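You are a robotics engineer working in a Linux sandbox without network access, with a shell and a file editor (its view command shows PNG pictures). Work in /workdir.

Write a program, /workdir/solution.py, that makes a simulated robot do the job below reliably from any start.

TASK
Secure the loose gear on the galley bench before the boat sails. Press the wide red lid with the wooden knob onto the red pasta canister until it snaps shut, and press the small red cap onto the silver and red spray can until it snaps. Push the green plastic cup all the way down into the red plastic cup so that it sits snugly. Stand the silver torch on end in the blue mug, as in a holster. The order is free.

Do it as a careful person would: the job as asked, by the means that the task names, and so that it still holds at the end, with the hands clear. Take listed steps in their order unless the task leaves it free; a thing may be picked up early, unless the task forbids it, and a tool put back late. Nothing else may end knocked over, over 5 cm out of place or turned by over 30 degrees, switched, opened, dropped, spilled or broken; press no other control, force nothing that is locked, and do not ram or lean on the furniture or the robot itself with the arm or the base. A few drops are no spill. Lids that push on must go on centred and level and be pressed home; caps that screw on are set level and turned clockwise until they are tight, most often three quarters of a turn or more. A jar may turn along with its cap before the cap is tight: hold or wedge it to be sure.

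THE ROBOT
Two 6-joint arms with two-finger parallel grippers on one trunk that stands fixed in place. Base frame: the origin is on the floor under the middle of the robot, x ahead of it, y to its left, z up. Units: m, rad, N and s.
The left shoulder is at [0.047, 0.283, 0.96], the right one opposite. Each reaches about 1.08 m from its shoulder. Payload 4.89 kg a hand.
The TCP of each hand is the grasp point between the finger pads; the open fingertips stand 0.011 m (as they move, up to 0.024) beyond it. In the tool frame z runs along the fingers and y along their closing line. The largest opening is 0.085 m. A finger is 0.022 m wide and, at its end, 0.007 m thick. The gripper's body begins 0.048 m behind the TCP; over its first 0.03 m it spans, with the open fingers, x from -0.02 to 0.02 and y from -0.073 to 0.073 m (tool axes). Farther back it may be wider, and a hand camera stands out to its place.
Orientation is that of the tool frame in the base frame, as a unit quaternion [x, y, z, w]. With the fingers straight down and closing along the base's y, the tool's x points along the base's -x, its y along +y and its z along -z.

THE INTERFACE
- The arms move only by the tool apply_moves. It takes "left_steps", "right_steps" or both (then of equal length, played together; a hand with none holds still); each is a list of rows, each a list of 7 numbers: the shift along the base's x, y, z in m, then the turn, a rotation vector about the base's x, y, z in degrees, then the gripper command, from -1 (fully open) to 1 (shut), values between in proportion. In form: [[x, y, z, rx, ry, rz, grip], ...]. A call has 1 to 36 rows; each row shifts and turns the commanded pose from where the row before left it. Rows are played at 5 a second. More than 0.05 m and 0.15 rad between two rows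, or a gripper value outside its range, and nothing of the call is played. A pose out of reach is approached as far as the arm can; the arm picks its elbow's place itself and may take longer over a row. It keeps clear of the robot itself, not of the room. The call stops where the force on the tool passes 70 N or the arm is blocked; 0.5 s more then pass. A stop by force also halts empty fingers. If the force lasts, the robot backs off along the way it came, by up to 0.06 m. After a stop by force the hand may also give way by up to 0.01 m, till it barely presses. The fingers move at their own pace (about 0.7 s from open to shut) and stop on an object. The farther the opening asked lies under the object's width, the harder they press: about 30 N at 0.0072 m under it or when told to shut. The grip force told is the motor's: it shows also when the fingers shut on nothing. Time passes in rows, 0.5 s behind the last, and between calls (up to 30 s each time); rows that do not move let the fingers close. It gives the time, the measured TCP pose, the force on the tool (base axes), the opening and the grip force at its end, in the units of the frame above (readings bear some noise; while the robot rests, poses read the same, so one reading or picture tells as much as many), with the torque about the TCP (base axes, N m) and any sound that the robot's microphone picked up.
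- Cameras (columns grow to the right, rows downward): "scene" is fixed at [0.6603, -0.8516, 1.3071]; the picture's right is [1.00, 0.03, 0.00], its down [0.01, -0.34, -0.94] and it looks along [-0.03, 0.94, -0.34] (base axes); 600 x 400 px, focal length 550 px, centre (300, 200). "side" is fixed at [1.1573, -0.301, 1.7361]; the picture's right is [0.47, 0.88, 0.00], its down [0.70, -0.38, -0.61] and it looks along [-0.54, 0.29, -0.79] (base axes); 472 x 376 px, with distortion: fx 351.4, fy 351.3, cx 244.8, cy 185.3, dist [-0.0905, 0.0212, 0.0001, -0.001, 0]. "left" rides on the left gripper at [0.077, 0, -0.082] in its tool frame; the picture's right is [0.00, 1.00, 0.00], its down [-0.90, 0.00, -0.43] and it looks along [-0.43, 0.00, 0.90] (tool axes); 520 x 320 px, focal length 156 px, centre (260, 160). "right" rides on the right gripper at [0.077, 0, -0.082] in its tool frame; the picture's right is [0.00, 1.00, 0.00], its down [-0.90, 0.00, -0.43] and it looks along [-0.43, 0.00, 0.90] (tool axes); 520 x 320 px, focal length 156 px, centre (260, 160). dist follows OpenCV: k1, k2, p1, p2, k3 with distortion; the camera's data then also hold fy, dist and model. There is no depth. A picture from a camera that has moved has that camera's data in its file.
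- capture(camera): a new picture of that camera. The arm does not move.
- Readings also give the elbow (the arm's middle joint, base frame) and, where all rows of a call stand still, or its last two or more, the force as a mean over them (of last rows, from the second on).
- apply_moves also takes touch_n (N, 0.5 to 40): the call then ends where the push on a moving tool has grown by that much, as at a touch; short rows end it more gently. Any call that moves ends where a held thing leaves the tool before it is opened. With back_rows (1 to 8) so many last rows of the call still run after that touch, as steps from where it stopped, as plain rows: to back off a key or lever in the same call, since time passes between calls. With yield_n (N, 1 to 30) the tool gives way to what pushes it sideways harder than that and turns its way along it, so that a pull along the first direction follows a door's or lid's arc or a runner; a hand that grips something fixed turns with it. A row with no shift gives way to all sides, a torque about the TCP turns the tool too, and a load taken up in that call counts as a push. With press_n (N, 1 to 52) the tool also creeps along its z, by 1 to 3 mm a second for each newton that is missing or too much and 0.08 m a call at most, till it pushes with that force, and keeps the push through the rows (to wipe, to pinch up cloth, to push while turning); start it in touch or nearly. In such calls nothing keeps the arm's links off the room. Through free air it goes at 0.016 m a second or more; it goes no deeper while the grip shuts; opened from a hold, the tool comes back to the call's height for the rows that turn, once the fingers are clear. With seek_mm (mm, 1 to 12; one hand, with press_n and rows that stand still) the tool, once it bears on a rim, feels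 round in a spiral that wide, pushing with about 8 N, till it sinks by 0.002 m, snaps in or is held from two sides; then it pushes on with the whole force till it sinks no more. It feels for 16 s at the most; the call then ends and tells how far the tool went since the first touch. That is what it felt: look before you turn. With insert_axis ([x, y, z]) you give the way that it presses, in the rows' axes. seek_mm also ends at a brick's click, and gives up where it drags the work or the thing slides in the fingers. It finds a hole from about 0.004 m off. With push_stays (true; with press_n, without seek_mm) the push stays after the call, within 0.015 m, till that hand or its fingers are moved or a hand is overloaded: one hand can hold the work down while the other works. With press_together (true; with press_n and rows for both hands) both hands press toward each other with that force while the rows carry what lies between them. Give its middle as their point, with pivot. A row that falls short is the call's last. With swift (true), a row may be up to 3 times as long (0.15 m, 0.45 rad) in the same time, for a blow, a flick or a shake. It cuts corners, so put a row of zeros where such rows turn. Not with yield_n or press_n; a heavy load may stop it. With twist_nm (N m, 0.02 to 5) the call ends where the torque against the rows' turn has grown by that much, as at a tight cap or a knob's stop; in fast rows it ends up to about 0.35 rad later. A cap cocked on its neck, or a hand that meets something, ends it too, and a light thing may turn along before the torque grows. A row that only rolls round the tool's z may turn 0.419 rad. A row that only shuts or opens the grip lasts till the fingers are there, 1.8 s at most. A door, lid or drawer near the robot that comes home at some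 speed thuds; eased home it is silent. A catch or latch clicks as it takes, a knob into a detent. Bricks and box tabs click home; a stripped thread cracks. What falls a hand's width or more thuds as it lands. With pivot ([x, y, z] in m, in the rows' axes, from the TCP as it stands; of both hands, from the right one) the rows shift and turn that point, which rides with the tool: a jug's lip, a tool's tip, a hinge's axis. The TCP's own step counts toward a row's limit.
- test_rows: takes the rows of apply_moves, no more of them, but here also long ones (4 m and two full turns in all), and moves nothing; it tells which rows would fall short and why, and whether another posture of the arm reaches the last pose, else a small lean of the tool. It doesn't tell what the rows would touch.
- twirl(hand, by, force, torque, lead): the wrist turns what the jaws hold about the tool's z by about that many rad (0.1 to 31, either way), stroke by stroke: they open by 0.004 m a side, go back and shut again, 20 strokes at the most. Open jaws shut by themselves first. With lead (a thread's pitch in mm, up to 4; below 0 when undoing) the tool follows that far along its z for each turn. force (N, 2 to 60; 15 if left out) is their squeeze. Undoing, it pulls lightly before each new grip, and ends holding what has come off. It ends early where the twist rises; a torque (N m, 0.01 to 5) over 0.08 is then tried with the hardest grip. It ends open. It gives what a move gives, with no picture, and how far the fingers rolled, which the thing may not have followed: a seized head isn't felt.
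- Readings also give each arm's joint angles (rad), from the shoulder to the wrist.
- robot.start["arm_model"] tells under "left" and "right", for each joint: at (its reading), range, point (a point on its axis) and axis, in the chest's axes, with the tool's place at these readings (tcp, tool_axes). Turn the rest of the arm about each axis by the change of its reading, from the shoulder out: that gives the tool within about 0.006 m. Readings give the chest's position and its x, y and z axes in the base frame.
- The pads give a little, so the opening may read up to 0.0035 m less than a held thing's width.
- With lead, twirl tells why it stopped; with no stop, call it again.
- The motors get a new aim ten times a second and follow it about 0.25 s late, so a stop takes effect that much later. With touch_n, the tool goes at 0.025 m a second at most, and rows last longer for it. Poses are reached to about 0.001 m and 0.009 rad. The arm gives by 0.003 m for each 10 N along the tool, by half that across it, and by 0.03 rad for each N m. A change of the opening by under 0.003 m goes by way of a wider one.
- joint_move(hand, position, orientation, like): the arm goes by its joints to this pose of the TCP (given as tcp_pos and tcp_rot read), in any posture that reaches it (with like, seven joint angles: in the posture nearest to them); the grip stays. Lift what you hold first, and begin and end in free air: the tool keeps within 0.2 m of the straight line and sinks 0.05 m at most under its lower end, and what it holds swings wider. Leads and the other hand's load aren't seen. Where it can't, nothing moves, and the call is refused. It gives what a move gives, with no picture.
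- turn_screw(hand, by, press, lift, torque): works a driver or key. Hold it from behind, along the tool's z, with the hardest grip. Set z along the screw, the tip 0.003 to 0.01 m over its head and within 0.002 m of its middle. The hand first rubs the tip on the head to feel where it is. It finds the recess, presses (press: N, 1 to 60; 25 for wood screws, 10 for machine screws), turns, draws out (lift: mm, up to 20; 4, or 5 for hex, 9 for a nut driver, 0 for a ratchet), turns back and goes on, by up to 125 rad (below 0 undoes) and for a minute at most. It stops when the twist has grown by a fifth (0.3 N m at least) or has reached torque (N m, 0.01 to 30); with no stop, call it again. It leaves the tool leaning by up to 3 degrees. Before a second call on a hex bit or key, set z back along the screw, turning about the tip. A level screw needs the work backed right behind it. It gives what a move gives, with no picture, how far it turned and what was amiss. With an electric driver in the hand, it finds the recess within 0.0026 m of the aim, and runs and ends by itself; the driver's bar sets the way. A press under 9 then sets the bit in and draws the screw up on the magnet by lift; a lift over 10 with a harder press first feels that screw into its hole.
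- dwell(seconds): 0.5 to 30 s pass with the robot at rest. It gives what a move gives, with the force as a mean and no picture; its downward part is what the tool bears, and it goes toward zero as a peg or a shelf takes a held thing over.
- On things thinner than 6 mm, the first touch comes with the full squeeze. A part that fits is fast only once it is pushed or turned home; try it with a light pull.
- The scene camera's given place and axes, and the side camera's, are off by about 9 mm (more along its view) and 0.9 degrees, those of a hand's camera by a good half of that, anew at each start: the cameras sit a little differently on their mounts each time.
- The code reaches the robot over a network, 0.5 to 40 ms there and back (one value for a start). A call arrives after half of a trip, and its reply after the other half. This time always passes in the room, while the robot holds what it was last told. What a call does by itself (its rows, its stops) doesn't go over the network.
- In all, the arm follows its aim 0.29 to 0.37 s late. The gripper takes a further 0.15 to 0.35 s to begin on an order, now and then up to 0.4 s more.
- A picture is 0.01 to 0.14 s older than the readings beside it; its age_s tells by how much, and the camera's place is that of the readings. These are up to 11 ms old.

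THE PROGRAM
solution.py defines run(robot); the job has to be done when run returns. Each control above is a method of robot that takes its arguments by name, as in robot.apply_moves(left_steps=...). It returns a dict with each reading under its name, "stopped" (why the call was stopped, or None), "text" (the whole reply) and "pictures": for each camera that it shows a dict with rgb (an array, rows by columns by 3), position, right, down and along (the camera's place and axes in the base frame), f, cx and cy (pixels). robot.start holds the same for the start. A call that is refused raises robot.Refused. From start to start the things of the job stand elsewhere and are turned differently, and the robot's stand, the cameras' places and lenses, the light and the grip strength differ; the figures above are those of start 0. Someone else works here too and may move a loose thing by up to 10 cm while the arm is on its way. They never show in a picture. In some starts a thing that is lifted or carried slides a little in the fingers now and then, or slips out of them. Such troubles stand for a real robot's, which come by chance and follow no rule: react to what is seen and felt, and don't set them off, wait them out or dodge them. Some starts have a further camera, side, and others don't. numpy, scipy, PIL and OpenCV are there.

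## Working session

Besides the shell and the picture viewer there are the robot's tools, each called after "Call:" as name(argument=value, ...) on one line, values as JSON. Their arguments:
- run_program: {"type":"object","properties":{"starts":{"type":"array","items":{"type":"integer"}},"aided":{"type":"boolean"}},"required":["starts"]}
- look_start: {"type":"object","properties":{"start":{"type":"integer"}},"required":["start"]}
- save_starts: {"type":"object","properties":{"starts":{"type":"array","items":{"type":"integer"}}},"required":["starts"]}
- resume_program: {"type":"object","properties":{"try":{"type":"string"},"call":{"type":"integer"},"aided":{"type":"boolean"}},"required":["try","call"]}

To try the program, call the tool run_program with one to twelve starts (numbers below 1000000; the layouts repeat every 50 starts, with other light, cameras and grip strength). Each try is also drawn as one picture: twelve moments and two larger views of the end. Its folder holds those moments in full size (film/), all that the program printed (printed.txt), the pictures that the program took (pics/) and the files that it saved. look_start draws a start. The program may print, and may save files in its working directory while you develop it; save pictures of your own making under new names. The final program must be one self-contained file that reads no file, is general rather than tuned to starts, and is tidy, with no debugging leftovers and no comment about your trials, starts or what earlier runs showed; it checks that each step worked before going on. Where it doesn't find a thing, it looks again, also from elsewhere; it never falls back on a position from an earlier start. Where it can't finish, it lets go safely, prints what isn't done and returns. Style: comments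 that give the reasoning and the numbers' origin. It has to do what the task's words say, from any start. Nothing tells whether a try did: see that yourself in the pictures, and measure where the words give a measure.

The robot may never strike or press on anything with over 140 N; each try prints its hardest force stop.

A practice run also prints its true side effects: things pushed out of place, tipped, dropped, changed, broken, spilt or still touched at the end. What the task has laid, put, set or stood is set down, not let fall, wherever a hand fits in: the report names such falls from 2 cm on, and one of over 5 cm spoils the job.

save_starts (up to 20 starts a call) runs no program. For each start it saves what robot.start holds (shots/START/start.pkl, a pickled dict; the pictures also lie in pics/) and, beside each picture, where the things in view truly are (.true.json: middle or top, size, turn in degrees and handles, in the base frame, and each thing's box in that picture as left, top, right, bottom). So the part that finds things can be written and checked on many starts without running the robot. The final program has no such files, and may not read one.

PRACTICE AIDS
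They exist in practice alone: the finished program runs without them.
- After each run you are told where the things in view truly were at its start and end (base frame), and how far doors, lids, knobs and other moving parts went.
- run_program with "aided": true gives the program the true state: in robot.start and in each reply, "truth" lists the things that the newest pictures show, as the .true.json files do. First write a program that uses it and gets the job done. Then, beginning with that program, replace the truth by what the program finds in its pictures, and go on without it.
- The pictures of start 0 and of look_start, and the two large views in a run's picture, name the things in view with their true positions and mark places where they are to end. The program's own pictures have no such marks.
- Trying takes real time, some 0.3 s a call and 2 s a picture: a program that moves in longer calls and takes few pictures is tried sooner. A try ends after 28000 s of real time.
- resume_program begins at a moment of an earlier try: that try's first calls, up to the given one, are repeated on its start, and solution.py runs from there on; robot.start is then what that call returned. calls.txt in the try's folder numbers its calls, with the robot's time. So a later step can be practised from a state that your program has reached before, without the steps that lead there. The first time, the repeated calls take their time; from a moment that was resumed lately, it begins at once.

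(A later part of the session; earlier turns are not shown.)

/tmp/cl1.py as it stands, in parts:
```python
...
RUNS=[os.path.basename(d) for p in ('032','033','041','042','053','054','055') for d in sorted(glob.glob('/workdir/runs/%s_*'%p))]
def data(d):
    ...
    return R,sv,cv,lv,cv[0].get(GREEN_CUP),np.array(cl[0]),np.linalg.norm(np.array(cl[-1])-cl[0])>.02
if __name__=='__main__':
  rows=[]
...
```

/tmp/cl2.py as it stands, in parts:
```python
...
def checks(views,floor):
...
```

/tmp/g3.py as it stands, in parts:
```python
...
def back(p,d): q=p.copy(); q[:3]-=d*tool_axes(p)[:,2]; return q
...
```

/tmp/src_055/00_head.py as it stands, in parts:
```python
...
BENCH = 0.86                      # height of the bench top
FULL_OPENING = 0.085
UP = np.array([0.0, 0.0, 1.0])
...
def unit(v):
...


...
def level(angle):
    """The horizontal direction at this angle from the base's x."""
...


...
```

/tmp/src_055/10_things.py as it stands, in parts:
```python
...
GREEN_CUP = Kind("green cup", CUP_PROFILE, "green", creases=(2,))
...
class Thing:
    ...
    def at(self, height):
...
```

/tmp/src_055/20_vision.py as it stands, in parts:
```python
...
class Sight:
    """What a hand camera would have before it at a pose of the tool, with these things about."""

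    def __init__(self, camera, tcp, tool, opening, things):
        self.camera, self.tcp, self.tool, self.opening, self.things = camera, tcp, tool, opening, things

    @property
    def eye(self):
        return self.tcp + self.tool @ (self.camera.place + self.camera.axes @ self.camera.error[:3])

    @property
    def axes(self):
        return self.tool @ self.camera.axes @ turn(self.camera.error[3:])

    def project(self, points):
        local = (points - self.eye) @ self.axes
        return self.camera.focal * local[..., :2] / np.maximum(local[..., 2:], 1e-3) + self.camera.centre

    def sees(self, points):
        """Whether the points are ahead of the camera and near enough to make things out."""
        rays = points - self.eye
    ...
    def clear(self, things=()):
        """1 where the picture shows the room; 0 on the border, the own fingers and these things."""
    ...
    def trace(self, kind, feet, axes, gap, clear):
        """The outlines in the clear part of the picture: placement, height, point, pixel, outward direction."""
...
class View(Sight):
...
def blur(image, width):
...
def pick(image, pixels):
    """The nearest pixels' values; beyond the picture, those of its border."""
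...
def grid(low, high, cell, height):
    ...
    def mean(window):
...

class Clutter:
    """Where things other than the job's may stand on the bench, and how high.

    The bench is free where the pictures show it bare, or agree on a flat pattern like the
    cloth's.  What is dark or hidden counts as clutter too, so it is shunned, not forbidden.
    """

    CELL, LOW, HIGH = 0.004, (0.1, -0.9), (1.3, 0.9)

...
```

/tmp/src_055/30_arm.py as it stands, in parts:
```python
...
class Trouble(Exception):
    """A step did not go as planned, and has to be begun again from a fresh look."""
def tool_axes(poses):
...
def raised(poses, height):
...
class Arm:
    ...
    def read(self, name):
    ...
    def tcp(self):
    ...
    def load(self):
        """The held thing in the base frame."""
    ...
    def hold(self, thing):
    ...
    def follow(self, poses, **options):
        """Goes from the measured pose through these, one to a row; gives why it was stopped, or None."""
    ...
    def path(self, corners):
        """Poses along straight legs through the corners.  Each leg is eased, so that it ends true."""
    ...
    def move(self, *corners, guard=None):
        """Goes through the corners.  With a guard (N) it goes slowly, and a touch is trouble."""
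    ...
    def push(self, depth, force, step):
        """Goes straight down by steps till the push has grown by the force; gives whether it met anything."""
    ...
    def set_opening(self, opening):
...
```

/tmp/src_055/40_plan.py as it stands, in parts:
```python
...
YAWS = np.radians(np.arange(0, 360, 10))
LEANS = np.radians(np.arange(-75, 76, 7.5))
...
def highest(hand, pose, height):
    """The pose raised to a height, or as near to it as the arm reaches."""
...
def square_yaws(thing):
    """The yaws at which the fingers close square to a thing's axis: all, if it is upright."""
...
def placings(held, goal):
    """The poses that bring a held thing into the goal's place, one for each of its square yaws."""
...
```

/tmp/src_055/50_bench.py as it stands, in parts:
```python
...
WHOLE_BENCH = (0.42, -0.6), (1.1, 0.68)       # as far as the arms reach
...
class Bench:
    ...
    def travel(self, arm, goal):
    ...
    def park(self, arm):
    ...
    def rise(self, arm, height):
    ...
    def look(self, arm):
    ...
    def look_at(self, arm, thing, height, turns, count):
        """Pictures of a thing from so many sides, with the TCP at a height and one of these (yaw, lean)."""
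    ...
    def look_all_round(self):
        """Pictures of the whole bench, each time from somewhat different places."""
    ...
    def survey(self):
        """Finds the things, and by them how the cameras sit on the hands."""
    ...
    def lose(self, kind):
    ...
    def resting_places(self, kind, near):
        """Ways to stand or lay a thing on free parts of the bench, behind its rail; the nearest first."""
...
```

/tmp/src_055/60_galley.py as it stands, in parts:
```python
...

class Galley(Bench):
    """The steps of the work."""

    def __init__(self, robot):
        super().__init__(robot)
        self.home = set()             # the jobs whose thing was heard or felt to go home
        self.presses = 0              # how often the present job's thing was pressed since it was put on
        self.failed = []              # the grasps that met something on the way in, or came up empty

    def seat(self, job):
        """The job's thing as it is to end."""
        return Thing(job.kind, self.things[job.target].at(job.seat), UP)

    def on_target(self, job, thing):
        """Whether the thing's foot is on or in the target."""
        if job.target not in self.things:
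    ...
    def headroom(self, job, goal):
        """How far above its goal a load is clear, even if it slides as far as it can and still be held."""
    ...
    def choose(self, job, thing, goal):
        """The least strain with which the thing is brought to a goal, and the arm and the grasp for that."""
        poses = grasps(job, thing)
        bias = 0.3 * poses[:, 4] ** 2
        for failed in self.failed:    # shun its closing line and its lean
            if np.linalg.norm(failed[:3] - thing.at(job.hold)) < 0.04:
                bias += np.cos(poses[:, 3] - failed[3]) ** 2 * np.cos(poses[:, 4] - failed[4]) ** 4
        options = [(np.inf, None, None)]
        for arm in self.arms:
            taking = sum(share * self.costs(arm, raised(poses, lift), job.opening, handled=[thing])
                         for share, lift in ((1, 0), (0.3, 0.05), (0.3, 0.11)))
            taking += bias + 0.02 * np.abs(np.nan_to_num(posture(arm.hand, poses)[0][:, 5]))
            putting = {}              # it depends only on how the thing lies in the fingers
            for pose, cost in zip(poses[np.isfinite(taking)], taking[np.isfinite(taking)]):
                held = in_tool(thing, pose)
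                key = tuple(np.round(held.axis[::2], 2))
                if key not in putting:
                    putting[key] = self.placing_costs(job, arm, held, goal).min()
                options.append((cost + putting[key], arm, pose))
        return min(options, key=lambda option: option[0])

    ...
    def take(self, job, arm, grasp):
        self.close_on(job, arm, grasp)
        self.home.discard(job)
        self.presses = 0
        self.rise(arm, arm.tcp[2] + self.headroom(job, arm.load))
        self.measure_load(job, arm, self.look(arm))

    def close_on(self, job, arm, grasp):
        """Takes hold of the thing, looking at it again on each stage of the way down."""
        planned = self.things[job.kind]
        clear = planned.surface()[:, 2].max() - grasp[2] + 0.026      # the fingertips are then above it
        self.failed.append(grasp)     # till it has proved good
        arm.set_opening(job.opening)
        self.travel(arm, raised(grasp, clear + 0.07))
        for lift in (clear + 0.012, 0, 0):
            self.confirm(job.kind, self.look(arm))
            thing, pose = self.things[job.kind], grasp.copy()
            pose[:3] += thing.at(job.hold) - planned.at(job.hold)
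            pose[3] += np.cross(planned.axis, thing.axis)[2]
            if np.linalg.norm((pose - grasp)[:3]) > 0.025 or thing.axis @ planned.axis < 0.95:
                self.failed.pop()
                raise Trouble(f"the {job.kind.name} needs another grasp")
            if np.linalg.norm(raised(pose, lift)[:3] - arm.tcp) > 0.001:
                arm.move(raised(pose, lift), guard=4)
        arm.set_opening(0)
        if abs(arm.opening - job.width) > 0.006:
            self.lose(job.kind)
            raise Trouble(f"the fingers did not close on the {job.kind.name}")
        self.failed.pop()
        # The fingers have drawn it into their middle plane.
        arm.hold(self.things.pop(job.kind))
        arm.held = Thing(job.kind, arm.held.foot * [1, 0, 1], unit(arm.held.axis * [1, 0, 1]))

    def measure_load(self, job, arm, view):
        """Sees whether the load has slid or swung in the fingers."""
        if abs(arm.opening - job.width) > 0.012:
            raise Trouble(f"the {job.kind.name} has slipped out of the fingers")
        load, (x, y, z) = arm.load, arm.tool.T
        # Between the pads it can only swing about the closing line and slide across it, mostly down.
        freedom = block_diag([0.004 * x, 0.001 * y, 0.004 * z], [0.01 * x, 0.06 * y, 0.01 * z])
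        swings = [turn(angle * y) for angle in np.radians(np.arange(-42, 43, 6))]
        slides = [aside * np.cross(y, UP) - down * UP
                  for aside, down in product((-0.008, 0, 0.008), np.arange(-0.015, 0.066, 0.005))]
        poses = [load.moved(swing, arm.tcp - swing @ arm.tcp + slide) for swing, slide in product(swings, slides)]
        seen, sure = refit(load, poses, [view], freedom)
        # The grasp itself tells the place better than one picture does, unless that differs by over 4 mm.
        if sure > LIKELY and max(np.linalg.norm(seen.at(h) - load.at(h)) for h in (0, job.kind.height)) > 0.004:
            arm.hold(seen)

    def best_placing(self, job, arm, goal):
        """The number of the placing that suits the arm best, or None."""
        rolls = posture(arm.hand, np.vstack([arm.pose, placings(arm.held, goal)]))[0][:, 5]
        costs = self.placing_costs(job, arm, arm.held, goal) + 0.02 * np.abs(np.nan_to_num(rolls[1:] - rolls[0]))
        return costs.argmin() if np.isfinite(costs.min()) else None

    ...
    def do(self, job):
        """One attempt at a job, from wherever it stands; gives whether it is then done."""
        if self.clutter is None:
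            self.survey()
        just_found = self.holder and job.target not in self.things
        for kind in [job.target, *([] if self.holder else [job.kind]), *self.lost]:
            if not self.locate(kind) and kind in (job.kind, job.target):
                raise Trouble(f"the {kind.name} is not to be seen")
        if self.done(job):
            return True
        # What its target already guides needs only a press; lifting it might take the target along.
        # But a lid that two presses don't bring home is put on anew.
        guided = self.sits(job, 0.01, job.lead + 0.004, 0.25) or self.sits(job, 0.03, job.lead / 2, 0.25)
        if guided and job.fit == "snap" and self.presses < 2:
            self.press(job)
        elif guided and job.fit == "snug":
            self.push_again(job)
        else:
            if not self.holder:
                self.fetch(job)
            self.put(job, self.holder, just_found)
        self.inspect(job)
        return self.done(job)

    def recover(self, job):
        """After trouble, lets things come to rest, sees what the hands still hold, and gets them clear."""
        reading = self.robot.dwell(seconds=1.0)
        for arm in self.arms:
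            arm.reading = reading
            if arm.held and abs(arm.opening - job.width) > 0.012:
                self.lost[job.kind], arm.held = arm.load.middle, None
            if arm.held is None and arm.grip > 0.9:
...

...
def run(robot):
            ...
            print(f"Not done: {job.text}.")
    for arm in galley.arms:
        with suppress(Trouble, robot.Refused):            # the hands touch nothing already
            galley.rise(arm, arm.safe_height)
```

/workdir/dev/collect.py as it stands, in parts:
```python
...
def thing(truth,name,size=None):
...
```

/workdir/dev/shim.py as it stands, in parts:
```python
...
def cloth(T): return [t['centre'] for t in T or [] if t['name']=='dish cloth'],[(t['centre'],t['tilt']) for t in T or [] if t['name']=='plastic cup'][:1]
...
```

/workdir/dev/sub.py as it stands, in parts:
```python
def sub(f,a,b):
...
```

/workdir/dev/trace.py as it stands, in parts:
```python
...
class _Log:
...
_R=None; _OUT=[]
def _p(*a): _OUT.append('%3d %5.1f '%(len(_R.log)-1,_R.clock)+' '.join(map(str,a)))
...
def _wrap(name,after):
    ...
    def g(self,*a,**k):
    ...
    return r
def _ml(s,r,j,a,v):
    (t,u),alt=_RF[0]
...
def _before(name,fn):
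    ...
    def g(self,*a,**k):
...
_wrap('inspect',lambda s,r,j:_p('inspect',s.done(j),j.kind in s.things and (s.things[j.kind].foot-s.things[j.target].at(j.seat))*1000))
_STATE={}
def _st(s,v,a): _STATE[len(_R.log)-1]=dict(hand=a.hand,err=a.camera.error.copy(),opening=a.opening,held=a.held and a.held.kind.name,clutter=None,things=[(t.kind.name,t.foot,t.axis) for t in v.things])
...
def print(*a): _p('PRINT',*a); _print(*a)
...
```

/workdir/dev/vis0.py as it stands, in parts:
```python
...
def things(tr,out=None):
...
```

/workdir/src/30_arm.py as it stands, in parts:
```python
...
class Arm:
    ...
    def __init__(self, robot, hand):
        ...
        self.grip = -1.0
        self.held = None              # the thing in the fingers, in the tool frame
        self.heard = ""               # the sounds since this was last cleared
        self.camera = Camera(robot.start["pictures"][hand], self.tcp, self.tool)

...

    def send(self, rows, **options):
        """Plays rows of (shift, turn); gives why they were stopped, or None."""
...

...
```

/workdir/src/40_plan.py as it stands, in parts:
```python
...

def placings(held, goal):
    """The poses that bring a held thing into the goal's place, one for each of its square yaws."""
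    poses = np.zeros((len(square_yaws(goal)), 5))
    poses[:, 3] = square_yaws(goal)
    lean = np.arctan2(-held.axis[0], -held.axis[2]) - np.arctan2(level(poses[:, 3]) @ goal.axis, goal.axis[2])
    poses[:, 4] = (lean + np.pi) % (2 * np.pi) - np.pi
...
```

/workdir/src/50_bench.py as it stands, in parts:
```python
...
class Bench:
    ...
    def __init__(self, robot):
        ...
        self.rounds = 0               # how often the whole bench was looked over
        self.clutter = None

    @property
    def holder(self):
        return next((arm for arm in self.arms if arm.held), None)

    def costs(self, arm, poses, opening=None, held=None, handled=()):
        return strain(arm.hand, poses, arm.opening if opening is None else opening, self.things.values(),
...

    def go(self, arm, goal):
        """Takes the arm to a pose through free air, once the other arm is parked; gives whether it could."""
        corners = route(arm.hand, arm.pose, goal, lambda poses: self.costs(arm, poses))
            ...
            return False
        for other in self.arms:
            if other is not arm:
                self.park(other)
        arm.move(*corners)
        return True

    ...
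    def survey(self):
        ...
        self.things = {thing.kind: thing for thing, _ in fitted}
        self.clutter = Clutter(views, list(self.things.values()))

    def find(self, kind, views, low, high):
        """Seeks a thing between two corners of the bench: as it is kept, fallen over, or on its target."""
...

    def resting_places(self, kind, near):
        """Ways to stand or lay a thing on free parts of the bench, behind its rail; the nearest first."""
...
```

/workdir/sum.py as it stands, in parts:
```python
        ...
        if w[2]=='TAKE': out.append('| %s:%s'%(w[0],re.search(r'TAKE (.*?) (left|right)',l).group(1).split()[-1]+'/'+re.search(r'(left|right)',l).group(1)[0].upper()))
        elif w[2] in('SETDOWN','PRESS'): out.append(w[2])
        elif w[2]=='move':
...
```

```bash
cd /workdir && cat dev/sub.py && python3 - <<'E'
exec(open('/workdir/dev/sub.py').read())
# ---- arm
sub('30','''        self.held = None              # the thing in the fingers, in the tool frame
''','''        self.held = None              # the thing in the fingers, in the tool frame
        self.width = 0.0              # how wide it is where they hold it
''')
sub('30','''    @property
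    def safe_height(self):''','''    @property
    def emptied(self):
        """Whether the load has left the fingers: they no longer stand at its width."""
        return abs(self.opening - self.width) > 0.012

    @property
    def safe_height(self):''')
sub('30','''    def send(self, rows, **options):''','''    def clasp(self, thing, width):
        """Shuts the fingers on a thing; gives whether they stopped at its width, and so hold it."""
        self.set_opening(0)
        if abs(self.opening - width) > 0.006:
            return False
        # The fingers have drawn it into their middle plane.
        self.hold(thing)
        self.held, self.width = Thing(thing.kind, self.held.foot * [1, 0, 1], unit(self.held.axis * [1, 0, 1])), width
        return True

    def send(self, rows, **options):''')
# ---- plan
sub('40','''def placings(held, goal):
    """The poses that bring a held thing into the goal's place, one for each of its square yaws."""
    poses = np.zeros((len(square_yaws(goal)), 5))
    poses[:, 3] = square_yaws(goal)
''','''def placings(held, goal, *yaws):
    """The poses that bring a held thing into the goal's place, one for each of these or of all its square yaws."""
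    poses = np.outer(yaws or square_yaws(goal), [0, 0, 0, 1, 0])
''')
# ---- vision
s=open('src/20_vision.py').read()
s=s.replace('''class Clutter:''','''def checks(views, floor):
    """The dish cloth's blue checks on a plan of the bench with cells of 3 mm, and where that plan is seen."""
    seen = np.array([pick(view.clear(view.things), view.project(floor)) * view.sees(floor) for view in views])
    blue = np.array([pick(view.colours["blue"], view.project(floor)) for view in views])
    plan = (seen * blue).sum(axis=0) / np.maximum(seen.sum(axis=0), 1)
    return ndimage.white_tophat(plan, 7), seen.any(axis=0)          # what is wider than 21 mm is no check


def cloth_place(views, low, high):
    """The middle of the largest checked patch between two corners of the bench, or None."""
    floor = grid(low, high, 0.003, BENCH)
    patches, count = ndimage.label(blur(checks(views, floor)[0], 4) > 0.05)
    largest = patches == 1 + np.bincount(patches.ravel(), minlength=2)[1:].argmax()
    if largest.sum() < 900:           # a seventh of the cloth, which is 0.24 m square
        return None
    hull = cv2.moments(cv2.convexHull(floor[largest][:, :2].astype(np.float32)))    # things may stand on it
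    return np.array([hull["m10"] / hull["m00"], hull["m01"] / hull["m00"], BENCH])


def cloth_stayed(place, before, after):
    """Whether the checks round a place are the same in earlier and later pictures."""
    floor = grid(place[:2] - 0.09, place[:2] + 0.09, 0.003, BENCH)
    (old, seen), (new, still_seen) = checks(before, floor), checks(after, floor)
    old, new = (blur(plan, 0.7)[seen & still_seen] for plan in (old, new))
    return unit(old) @ unit(new) > 0.9


def cloth_at(view, point):
    """Whether a picture shows the cloth's blue within 0.03 m of a point in the air."""
    around = point + 0.01 * np.array(list(product(range(-3, 4), repeat=3)))
    return pick(view.colours["blue"], view.project(around)).mean() > 0.03


class Clutter:''')
open('src/20_vision.py','w').write(s)
# ---- bench
sub('50','''        self.clutter = None

''','''        self.clutter = None
        self.cloth = None             # where the dish cloth lay at first

''')
sub('50','''    def costs(self, arm, poses''','''    def other(self, arm):
        return self.arms[1 - self.arms.index(arm)]

    def costs(self, arm, poses''')
sub('50','''        """Takes the arm to a pose through free air, once the other arm is parked; gives whether it could."""''',
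'''        """Takes the arm to a pose through free air, with the other parked unless loaded; gives whether it could."""''')
sub('50','''        for other in self.arms:
            if other is not arm:
                self.park(other)
''','''        if not self.other(arm).held:
            self.park(self.other(arm))
''')
sub('50','''        self.clutter = Clutter(views, list(self.things.values()))
''','''        self.clutter = Clutter(views, list(self.things.values()))
        self.cloth = cloth_place(views, *WHOLE_BENCH)
''')
s=open('src/60_galley.py').read()
a=s.index('    def measure_load('); b=s.index('    def best_placing(')
ml=s[a:b]; s=s[:a]+s[b:]
ml=ml.replace('def measure_load(self, job, arm, view)','def measure_load(self, arm, view)').replace('''        if abs(arm.opening - job.width) > 0.012:
            raise Trouble(f"the {job.kind.name} has slipped''','''        if arm.emptied:
            raise Trouble(f"the {arm.held.kind.name} has slipped''').replace('for h in (0, job.kind.height)','for h in (0, load.kind.height)')
s=s.replace('self.measure_load(job, arm,','self.measure_load(arm,')
open('src/60_galley.py','w').write(s)
sub('50','    def resting_places(',ml+'    def resting_places(')
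# ---- galley
sub('60','class Galley(Bench):','class Galley(ClothCare):')
sub('60','''        arm.set_opening(0)
        if abs(arm.opening - job.width) > 0.006:
            self.lose(job.kind)
            raise Trouble(f"the fingers did not close on the {job.kind.name}")
        self.failed.pop()
        # The fingers have drawn it into their middle plane.
        arm.hold(self.things.pop(job.kind))
        arm.held = Thing(job.kind, arm.held.foot * [1, 0, 1], unit(arm.held.axis * [1, 0, 1]))
''','''        if not arm.clasp(self.things[job.kind], job.width):
            self.lose(job.kind)
            raise Trouble(f"the fingers did not close on the {job.kind.name}")
        self.failed.pop()
        del self.things[job.kind]
''')
sub('60','''        self.presses = 0
        self.rise(arm, arm.tcp[2] + self.headroom(job, arm.load))
        self.measure_load(arm, self.look(arm))
''','''        self.presses = 0
        thing, self.taken = arm.load, (arm, arm.held, arm.width)
        self.rise(arm, arm.tcp[2] + self.headroom(job, thing))
        view = self.look(arm)
        self.measure_load(arm, view)
        if self.may_catch(thing) and not cloth_stayed(thing.foot, self.views[job.kind], [view]):
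            self.caught = self.cloth_moved = True
        self.free_load()
''')
sub('60','''        bias = 0.3 * poses[:, 4] ** 2
''','''        bias = 0.3 * poses[:, 4] ** 2
        if self.may_catch(thing):     # only a hand that leans forward can hold it out to the other one
            bias += poses[:, 4] < 0.2
''')
sub('60','''            self.survey()
''','''            self.survey()
        if self.holder:
            self.free_load()
''')
sub('60','''            if arm.held and abs(arm.opening - job.width) > 0.012:''','''            if arm.held and arm.emptied:''')
sub('60','''    for arm in galley.arms:
        with suppress''','''    if galley.cloth_moved and not galley.tidy_cloth():
        print("Not done: put the dish cloth, which came up with the green cup, back in its place.")
    for arm in galley.arms:
        with suppress''')
E
cat > src/55_cloth.py <<'E'
# ---------------------------------------------------------------- the dish cloth
#
# The cloth can catch on the foot of a cup that stands on it, and come up with it.  It then holds
# fast against a straight pull, but peels off when drawn along the wall toward the mouth.  That
# would swing a cup held by its rim, so meanwhile the other hand holds it level, near its foot.

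INWARD = {"left": -np.pi / 4, "right": np.pi / 4}       # at these yaws the hands meet at right angles
# Where the cup's foot is as it changes hands and as it lies level, with the right hand helping.
# Both arms have room to move there, and their wrists stay above the capped can.
MEETING, PEELING = np.array([0.55, 0.05, 1.22]), np.array([0.525, -0.125, 1.30])
# The cup in the helping hand's tool frame, held 0.035 m above its foot, and its width there.
SIDE_HOLD = Thing(GREEN_CUP, np.array([0.035, 0, -0.012]), np.array([-1.0, 0, 0])), 0.063


def way_in(pose):
    """The corners by which a hand comes up to a pose beside the other hand: level, then along its fingers."""
    near = pose - np.append(0.06 * tool_axes(pose)[:, 2], [0, 0])
    return near - np.append(0.15 * level(pose[3]), [0, 0]), near


class ClothCare(Bench):
    """How the two hands free the green cup of the dish cloth, and put the cloth back."""

    def __init__(self, robot):
        super().__init__(robot)
        self.taken = None             # the arm that picked the load up, how it held it, and at what width
        self.caught = False           # whether the cloth hangs on the cup
        self.cloth_moved = False      # whether it ever did
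        self.pinches = [0.0, 0.02, -0.02, 0.04]       # how much deeper each try is to reach into it

    def may_catch(self, thing):
        """Whether the thing is the green cup, and stands on the cloth or has not yet been freed of it."""
        on_cloth = self.cloth is not None and np.linalg.norm(thing.foot - self.cloth) < 0.12
        return thing.kind is GREEN_CUP and (on_cloth or self.caught)

    def free_load(self):
        """Takes a caught cloth off the load, from wherever that work stands.  The load ends held as it was."""
        arm, *hold = self.taken
        helper = self.other(arm)
        mirror = np.array([1, 1 if helper.hand == "right" else -1, 1])
        while self.caught and self.pinches:
            deeper = self.pinches.pop(0)
            if arm.held:
                self.hand_over(arm, helper, MEETING * mirror, *SIDE_HOLD)
            self.peel(arm, helper, PEELING * mirror, deeper)
        if helper.held:
            self.hand_over(helper, arm, MEETING * mirror, *hold)

    def hand_over(self, giver, taker, place, held, width):
        """Passes the cup, upright with its foot at the place, into this hold of the other hand."""
        for _ in range(2):            # the second time it is set straight, if it has swung
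            self.travel(giver, placings(giver.held, Thing(GREEN_CUP, place, UP), INWARD[giver.hand])[0])
            self.measure_load(giver, self.look(giver))
        grasp, = placings(held, giver.load, INWARD[taker.hand])
        try:
            taker.set_opening(FULL_OPENING)
            taker.move(*way_in(grasp))
            taker.move(grasp, guard=4)
            if not taker.clasp(giver.load, width):
                raise Trouble(f"the {taker.hand} hand could not take the green cup over")
            giver.held = None
        finally:
            self.withdraw(taker if giver.held else giver)

    def withdraw(self, arm):
        arm.set_opening(FULL_OPENING)
        arm.move(*way_in(arm.pose)[::-1])
        self.park(arm)

    def peel(self, arm, helper, place, deeper):
        """Pinches the cloth where it hangs below the level cup's foot, draws it off and lays it back."""
        yaw = INWARD[arm.hand]
        cup = Thing(GREEN_CUP, place, level(-yaw))
        self.travel(helper, placings(helper.held, cup, -yaw)[0])

        def below(along, down, ahead):
            """Leaning by 75 degrees, the hand passes between the other hand above and the can below."""
            return np.array([*(cup.at(along) - down * UP + ahead * level(yaw)), yaw, np.radians(75)])

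        pinch = below(0, 0.085, deeper)
        try:
            arm.move(*way_in(pinch))
            self.caught = cloth_at(self.look(arm), pinch[:3])
            if self.caught:
                arm.move(pinch, guard=8)
                arm.set_opening(0)
                arm.follow(arm.path([below(0, 0.135, 0)]), touch_n=3)       # down till it is taut
                arm.move(below(0.06, 0.07, -0.015), below(0.28, 0.07, -0.015), guard=20)
                if cloth_at(self.look(arm), arm.tcp):
                    self.caught = False
                    self.lay_cloth(arm)
        finally:
            self.withdraw(arm)

    def low_over(self, arm, place):
        """The easiest pose for pinching the cloth or laying it down at a place."""
        poses = np.array([(*(place + 0.04 * UP), yaw, lean) for yaw, lean in product(YAWS, LEANS)])
        costs = sum(self.costs(arm, raised(poses, lift), 0.06) for lift in (0, 0.12, 0.24))
        costs += poses[:, 4] ** 2 - 0.2 * np.cos(poses[:, 3] - arm.pose[3])
        if np.isinf(costs.min()):
            raise Trouble("the dish cloth is out of reach")
        return poses[costs.argmin()]

    def lay_cloth(self, arm):
        """Carries the pinched cloth at its present height to where it lay, and lowers it there."""
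        pose = self.low_over(arm, self.cloth)
        self.travel(arm, highest(arm.hand, pose, arm.tcp[2]))
        arm.push(arm.tcp[2] - pose[2], 3, 0.01)
        arm.set_opening(0.06)
        self.rise(arm, arm.safe_height)

    def tidy_cloth(self):
        """Shifts the freed cloth till its middle is within 0.03 m of where it was; gives whether it is."""
        arm = self.arms[int(self.cloth[1] < 0)]
        for _ in range(0 if self.caught else 5):
            with suppress(Trouble, self.robot.Refused):
                arm.set_opening(0.06)
                self.rise(arm, arm.safe_height)
                views = self.look_at(arm, Thing(GREEN_CUP, self.cloth, UP), BENCH + 0.28, [(0, 0.2), (-1.5, 0.2)], 2)
                place = cloth_place(views, self.cloth[:2] - 0.28, self.cloth[:2] + 0.28) if views else None
                if place is None:
                    place = cloth_place(self.look_all_round(), *WHOLE_BENCH)
                if place is None:
                    return False
                if np.linalg.norm(place - self.cloth) < 0.03:
                    return True
                self.travel(arm, raised(self.low_over(arm, place), 0.08))
                arm.push(0.12, 3, 0.004)
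                self.rise(arm, arm.tcp[2] + 0.007)        # the fingertips reach farther as they shut
                arm.set_opening(0)
                self.rise(arm, BENCH + 0.08)
                self.lay_cloth(arm)
        return False


E
python3 - <<'E'
s=open('/workdir/dev/trace.py').read()
s=s.replace('def _ml(s,r,j,a,v):','def _ml(s,r,a,v):')
s=s.replace('''_STATE={}''','''def _cl():
    c=[t['centre'] for t in _R.truth if t['name']=='dish cloth']; return c and np.array(c[0])*1000
_before('hand_over',lambda s,g,t,*a:_p('HANDOVER',g.hand))
_before('peel',lambda s,a,h,p,d:_p('PEEL',d))
_before('lay_cloth',lambda s,a:_p('LAY w',a.opening,'tcp',a.tcp*1000,'cloth',_cl()))
_before('withdraw',lambda s,a:_p('withdraw',a.hand,a.tcp*1000,np.degrees(a.pose[3:]),'w',[b.opening for b in s.arms],'F',a.read('wrist_force')))
_wrap('tidy_cloth',lambda s,r:_p('TIDY',r))
_cp=cloth_place
def cloth_place(*a):
    r=_cp(*a); _p('cloth_place',r is not None and r[:2]*1000,'true',_cl()); return r
_ca=cloth_at
def cloth_at(view,point):
    r=_ca(view,point); _p('cloth_at',r,'%.3f'%pick(view.colours['blue'],view.project(point+0.01*np.array(list(product(range(-3,4),repeat=3))))).mean(),'true',_cl(),'point',point*1000); return r
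_STATE={}''')
open('/workdir/dev/trace.py','w').write(s)
s=open('/workdir/sum.py').read()
s=s.replace("elif w[2] in('SETDOWN','PRESS'): out.append(w[2])","elif w[2] in('SETDOWN','PRESS','HANDOVER','PEEL','LAY'): out.append(w[2])\n        elif w[2]=='TIDY': out.append('TIDY'+w[3][0])")
open('/workdir/sum.py','w').write(s)
E
./build.sh; python3 - <<'E'
exec(open('/tmp/cl1.py').read().split("if __name__")[0])
for d in RUNS:
    try: R,sv,cv,lv,cup,c,moved=data(d)
    except Exception as e: print(d,'skip',repr(e)[:50]); continue
    t=time.time(); p=cloth_place(sv,*WHOLE_BENCH); t=time.time()-t
    print(d[-3:],'SNAG' if moved else '',((p-c)[:2]*1000).round(),'%.0f'%(np.linalg.norm(p-cup.foot)*1000),cloth_stayed(cup.foot,cv,[lv]),end=' | ')
print(t)
E
```

```text
def sub(f,a,b):
    import glob
    f=glob.glob('/workdir/src/%s*'%f)[0] if f[0].isdigit() else '/workdir/'+f
    s=open(f).read(); assert s.count(a)==1,(f,a,s.count(a)); open(f,'w').write(s.replace(a,b))
1715 solution.py
201  [-7.  7.] 128 True | 202  [-15.  14.] 99 True | 203  [-6.  7.] 63 True | 204  [-6.  8.] 23 True | 205  [-7.  6.] 389 False | 206  [-6.  6.] 95 True | 200 SNAG [-6.  7.] 49 False | 207 SNAG [-10.   6.] 78 False | 208  [-14.  11.] 119 True | 209  [-7.  8.] 94 True | 210  [-4. 10.] 129 True | 211  [-7.  8.] 87 True | 212 SNAG [-6.  6.] 56 False | 213  [-6.  8.] 55 True | 214  [-7.  8.] 114 True | 215  [-13.  14.] 85 True | 216  [-12.  10.] 108 True | 217  [-7.  7.] 61 True | 218  [-6.  6.] 31 True | 219  [-2. 13.] 149 True | 220  [-8.  7.] 282 False | 221  [-9.  7.] 139 True | 222 SNAG [-9.  7.] 24 False | 223  [-8.  8.] 162 True | 225  [-6.  8.] 95 True | 226  [-7.  7.] 112 True | 227  [-9. 10.] 99 True | 224 SNAG [-12.   7.] 40 False | 228  [-6.  7.] 84 True | 229  [-8.  7.] 85 True | 230  [-7.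  9.] 93 True | 231  [-4. 10.] 143 True | 232  [-7.  8.] 88 True | 233  [-8.  6.] 171 True | 234  [-8.  8.] 111 True | 235  [-11.   9.] 91 True | 236  [-6.  6.] 166 True | 237 SNAG [-7.  6.] 62 False | 238  [-6.  9.] 116 True | 239  [-6.  8.] 168 False | 240  [-5.  6.] 124 True | 241  [-6.  8.] 125 True | 242 SNAG [-6.  7.] 45 False | 243  [-6.  9.] 147 True | 244 SNAG [-6.  7.] 35 False | 245  [-12.  11.] 127 True | 246  [-2. 10.] 155 True | 247  [-6.  7.] 140 True | 248  [-6.  5.] 77 True | 249 SNAG [-7.  7.] 10 False | 0.304856538772583
```

Call:
run_program(starts=[222,224,244,249], aided=true)

```text
start 222: the program ran to its end; ended at 954 s after 382 calls; force stops 0; side effects: beaker was dropped, not set down; beaker was not pressed home; picture: runs/057_start222/film.png
truly, at the start (base frame, m): canister middle [0.778, -0.293, 0.927], turned 26.0 degrees; penetrating oil can middle [0.505, 0.248, 0.941], turned 33.0 degrees; plastic cup middle [0.84, 0.209, 0.911], turned -51.0 degrees; spare beaker top [0.73, -0.13, 0.864], turned 49.0 degrees; torch middle [0.536, -0.026, 0.882], turned 40.0 degrees; mug blue top [0.498, -0.24, 0.864], turned -106.0 degrees; lid middle [0.61, 0.33, 0.883], turned -90.0 degrees; enamel mug middle [0.494, -0.255, 0.9], turned -106.0 degrees; dish cloth middle [0.84, 0.181, 0.862]; plastic cup middle [0.73, -0.13, 0.91], turned 49.0 degrees; dish brush middle [0.735, 0.47, 0.88], turned -88.0 degrees
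truly, at the end (base frame, m): canister middle [0.777, -0.293, 0.927], turned 26.0 degrees; penetrating oil can middle [0.506, 0.248, 0.941], turned 33.0 degrees; plastic cup middle [0.571, 0.029, 0.899], turned -71.0 degrees; spare beaker top [0.73, -0.13, 0.864], turned 49.0 degrees; torch middle [0.498, -0.238, 0.946], turned -60.0 degrees; mug blue top [0.499, -0.24, 0.864], turned -106.0 degrees; lid middle [0.777, -0.293, 1.003], turned -80.0 degrees; plastic cup middle [0.73, -0.13, 0.91], turned 49.0 degrees; enamel mug middle [0.494, -0.254, 0.9], turned -106.0 degrees; cereal bowl middle [0.9, -0.11, 0.894], turned -90.0 degrees; kitchen scale middle [0.84, -0.495, 0.869], turned -90.0 degrees; kitchen scale tare button middle [0.754, -0.55, 0.879], slid to -0.0 (shut 0.0, open 0.002); lid middle [0.506, 0.248, 1.013], turned -100.0 degrees; funnel middle [1.015, -0.28, 0.922], turned -90.0 degrees; dish cloth middle [0.553, 0.059, 0.873]; teaspoon middle [0.995, -0.1, 0.867], turned -85.0 degrees
truly, parts that move: top drawer unit drawer slides from 0 (shut) to 475 (open) mm: 0 at the start, 0 to 0 on the way, 0 at the end; spray bottle trigger turns from 0 (shut) to 20 (open) degrees: -0 at the start, -0 to -0 on the way, -0 at the end; kitchen scale tare button slides from 0 (shut) to 2 (open) mm: -0 at the start, -0 to -0 on the way, -0 at the end
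Beginning again: the left arm was stopped: stopped in row 7 (left hand): the force on the tool changed by as much as was asked; the commanded pose now lies on the row's line, as far along as the tool got.
Beginning again: the left arm was stopped: stopped in row 8 (left hand): the force on the tool changed by as much as was asked; the commanded pose now lies on the row's line, as far along as the tool got.
Beginning again: the left arm was stopped: stopped in row 9 (left hand): the force on the tool changed by as much as was asked; the commanded pose now lies on the row's line, as far along as the tool got.
Beginning again: the left hand could not take the green cup over.
Beginning again: the left hand could not take the green cup over.
Beginning again: the left hand could not take the green cup over.
Beginning again: the left hand could not take the green cup over.
Beginning again: the left hand could not take the green cup over.
Not done: push the green cup into the red cup.
Not done: put the dish cloth, which came up with the green cup, back in its place.

start 224: the program ran to its end; ended at 997 s after 366 calls; force stops 0; side effects: spare beaker was pushed out of place; picture: runs/057_start224/film.png
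truly, at the start (base frame, m): canister middle [0.733, -0.22, 0.927], turned -108.0 degrees; penetrating oil can middle [0.541, 0.155, 0.941], turned -93.0 degrees; plastic cup middle [0.865, 0.201, 0.911], turned -39.0 degrees; spare beaker top [0.719, -0.046, 0.864], turned 158.0 degrees; torch middle [0.53, 0.007, 0.882], turned -89.0 degrees; mug blue top [0.551, -0.207, 0.864], turned -95.0 degrees; lid middle [0.61, 0.33, 0.883], turned -90.0 degrees; enamel mug middle [0.55, -0.222, 0.9], turned -95.0 degrees; plastic cup middle [0.719, -0.046, 0.91], turned 158.0 degrees; lid middle [0.59, -0.41, 0.882], turned -90.0 degrees
truly, at the end (base frame, m): canister middle [0.733, -0.22, 0.927], turned -108.0 degrees; penetrating oil can middle [0.541, 0.155, 0.941], turned -93.0 degrees; plastic cup middle [0.639, -0.079, 0.91], turned 28.0 degrees; spare beaker top [0.717, -0.062, 0.864], turned 123.0 degrees; torch middle [0.554, -0.203, 0.946], turned -119.0 degrees; mug blue top [0.551, -0.207, 0.864], turned -95.0 degrees; lid middle [0.733, -0.22, 1.003], turned -67.0 degrees; enamel mug middle [0.55, -0.222, 0.9], turned -95.0 degrees; dish cloth middle [0.609, -0.122, 0.921]; plastic cup middle [0.717, -0.062, 0.91], turned 123.0 degrees; kitchen scale tare button middle [0.754, -0.55, 0.879], slid to -0.0 (shut 0.0, open 0.002); kitchen scale middle [0.84, -0.495, 0.869], turned -90.0 degrees; cereal bowl middle [0.9, -0.11, 0.894], turned -90.0 degrees
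truly, parts that move: top drawer unit drawer slides from 0 (shut) to 475 (open) mm: 0 at the start, 0 to 0 on the way, 0 at the end; spray bottle trigger turns from 0 (shut) to 20 (open) degrees: -0 at the start, -0 to -0 on the way, -0 at the end; kitchen scale tare button slides from 0 (shut) to 2 (open) mm: -0 at the start, -0 to -0 on the way, -0 at the end; second drawer unit drawer slides from 0 (shut) to 475 (open) mm: 0 at the start, 0 to 0 on the way, 0 at the end; third drawer unit drawer slides from 0 (shut) to 475 (open) mm: 0 at the start, 0 to 0 on the way, 0 at the end; pan locker door turns from 0 (shut) to 108 (open) degrees: 0 at the start, 0 to 0 on the way, 0 at the end
Beginning again: the right arm was stopped: stopped in row 8 (right hand): the held thing left the tool; the commanded pose is now the measured one.
Beginning again: the left arm was stopped: stopped in row 8 (left hand): the force on the tool changed by as much as was asked; the commanded pose now lies on the row's line, as far along as the tool got.
Beginning again: the green cup is not to be seen.
Beginning again: the green cup is not to be seen.
Beginning again: the green cup is not to be seen.
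Beginning again: the green cup is not to be seen.
Beginning again: the green cup is not to be seen.
Beginning again: the green cup is not to be seen.
Beginning again: the green cup is not to be seen.
Not done: push the green cup into the red cup.
Not done: put the dish cloth, which came up with the green cup, back in its place.

start 244: the program ran to its end; ended at 1055 s after 427 calls; force stops 0; side effects: beaker was not pressed home; picture: runs/057_start244/film.png
truly, at the start (base frame, m): canister middle [0.789, -0.22, 0.927], turned 144.0 degrees; penetrating oil can middle [0.563, 0.201, 0.941], turned 150.0 degrees; plastic cup middle [0.916, 0.229, 0.911], turned -151.0 degrees; spare beaker top [0.761, -0.053, 0.864], turned -178.0 degrees; torch middle [0.653, 0.003, 0.882], turned 92.0 degrees; mug blue top [0.563, -0.186, 0.864], turned 92.0 degrees; enamel mug middle [0.562, -0.171, 0.9], turned 92.0 degrees
truly, at the end (base frame, m): canister middle [0.789, -0.22, 0.927], turned 144.0 degrees; penetrating oil can middle [0.563, 0.201, 0.941], turned 149.0 degrees; plastic cup middle [0.594, 0.085, 0.9], turned 123.0 degrees; spare beaker top [0.761, -0.053, 0.864], turned -178.0 degrees; torch middle [0.563, -0.189, 0.946], turned 111.0 degrees; mug blue top [0.563, -0.186, 0.864], turned 92.0 degrees; lid middle [0.563, 0.201, 1.013], turned -111.0 degrees; side plate middle [1.137, 0.24, 0.87], turned -90.0 degrees; dish brush middle [0.785, 0.52, 0.88], turned -88.0 degrees; plastic cup middle [0.761, -0.053, 0.91], turned -178.0 degrees; cereal bowl middle [0.95, -0.06, 0.894], turned -90.0 degrees; dish rack middle [1.035, 0.515, 0.923], turned 0.0 degrees; teaspoon middle [1.045, -0.05, 0.867], turned -85.0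 degrees; dish cloth middle [0.556, 0.091, 0.87]
truly, parts that move: top drawer unit drawer slides from 0 (shut) to 475 (open) mm: 0 at the start, 0 to 0 on the way, 0 at the end; spray bottle trigger turns from 0 (shut) to 20 (open) degrees: -0 at the start, -0 to -0 on the way, -0 at the end; kitchen scale tare button slides from 0 (shut) to 2 (open) mm: -0 at the start, -0 to -0 on the way, -0 at the end; pan locker door turns from 0 (shut) to 108 (open) degrees: 0 at the start, 0 to 0 on the way, 0 at the end
Beginning again: the left arm was stopped: stopped in row 8 (left hand): the force on the tool changed by as much as was asked; the commanded pose now lies on the row's line, as far along as the tool got.
Beginning again: the left hand could not take the green cup over.
Beginning again: the left hand could not take the green cup over.
Beginning again: the left hand could not take the green cup over.
Beginning again: the left hand could not take the green cup over.
Beginning again: the left hand could not take the green cup over.
Beginning again: the left hand could not take the green cup over.
Beginning again: the left arm was stopped: stopped in row 4 (left hand): the force on the tool changed by as much as was asked; the commanded pose now lies on the row's line, as far along as the tool got.
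Not done: push the green cup into the red cup.
Not done: put the dish cloth, which came up with the green cup, back in its place.

start 249: the program ran to its end; ended at 810 s after 346 calls; force stops 0; side effects: dish cloth on the floor; dish cloth was pushed out of place; picture: runs/057_start249/film.png
truly, at the start (base frame, m): canister middle [0.854, -0.254, 0.927], turned 88.0 degrees; penetrating oil can middle [0.526, 0.241, 0.941], turned -174.0 degrees; plastic cup middle [0.872, 0.239, 0.911], turned 88.0 degrees; spare beaker top [0.802, -0.135, 0.864], turned -163.0 degrees; torch middle [0.597, 0.117, 0.882], turned 164.0 degrees; mug blue top [0.559, -0.16, 0.864], turned 65.0 degrees; enamel mug middle [0.565, -0.147, 0.9], turned 65.0 degrees; lid middle [0.66, 0.38, 0.883], turned -90.0 degrees; plastic cup middle [0.802, -0.135, 0.91], turned -163.0 degrees; lid middle [0.64, -0.36, 0.882], turned -90.0 degrees
truly, at the end (base frame, m): canister middle [0.855, -0.254, 0.927], turned 88.0 degrees; penetrating oil can middle [0.526, 0.241, 0.941], turned -174.0 degrees; plastic cup middle [0.535, 0.042, 0.91], turned 36.0 degrees; spare beaker top [0.802, -0.135, 0.864], turned -163.0 degrees; torch middle [0.555, -0.158, 0.946], turned -22.0 degrees; mug blue top [0.559, -0.16, 0.864], turned 65.0 degrees; lid middle [0.855, -0.254, 1.003], turned -170.0 degrees; enamel mug middle [0.565, -0.147, 0.9], turned 65.0 degrees; plastic cup middle [0.802, -0.135, 0.91], turned -163.0 degrees; kitchen scale tare button middle [0.804, -0.5, 0.879], slid to -0.0 (shut 0.0, open 0.002); kitchen scale middle [0.89, -0.445, 0.869], turned -90.0 degrees; lid middle [0.526, 0.241, 1.013], turned -100.0 degrees
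truly, parts that move: top drawer unit drawer slides from 0 (shut) to 475 (open) mm: 0 at the start, 0 to 0 on the way, 0 at the end; spray bottle trigger turns from 0 (shut) to 20 (open) degrees: -0 at the start, -0 to -0 on the way, -0 at the end; kitchen scale tare button slides from 0 (shut) to 2 (open) mm: -0 at the start, -0 to -0 on the way, -0 at the end; pan locker door turns from 0 (shut) to 108 (open) degrees: 0 at the start, 0 to 0 on the way, 0 at the end
Beginning again: the torch has slipped out of the fingers.
Beginning again: the left arm was stopped: stopped in row 8 (left hand): the force on the tool changed by as much as was asked; the commanded pose now lies on the row's line, as far along as the tool got.
Beginning again: the left arm was stopped: stopped in row 3 (left hand): the force on the tool changed by as much as was asked; the commanded pose now lies on the row's line, as far along as the tool got.
Beginning again: the left arm was stopped: stopped in row 3 (left hand): the force on the tool changed by as much as was asked; the commanded pose now lies on the row's line, as far along as the tool got.
Beginning again: the left arm was stopped: stopped in row 3 (left hand): the force on the tool changed by as much as was asked; the commanded pose now lies on the row's line, as far along as the tool got.
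Beginning again: the left arm was stopped: stopped in row 3 (left hand): the force on the tool changed by as much as was asked; the commanded pose now lies on the row's line, as far along as the tool got.
Beginning again: the left arm was stopped: stopped in row 5 (left hand): the force on the tool changed by as much as was asked; the commanded pose now lies on the row's line, as far along as the tool got.
Beginning again: the left hand could not take the green cup over.
Beginning again: the left hand could not take the green cup over.
Not done: push the green cup into the red cup.
Not done: put the dish cloth, which came up with the green cup, back in its place.
```

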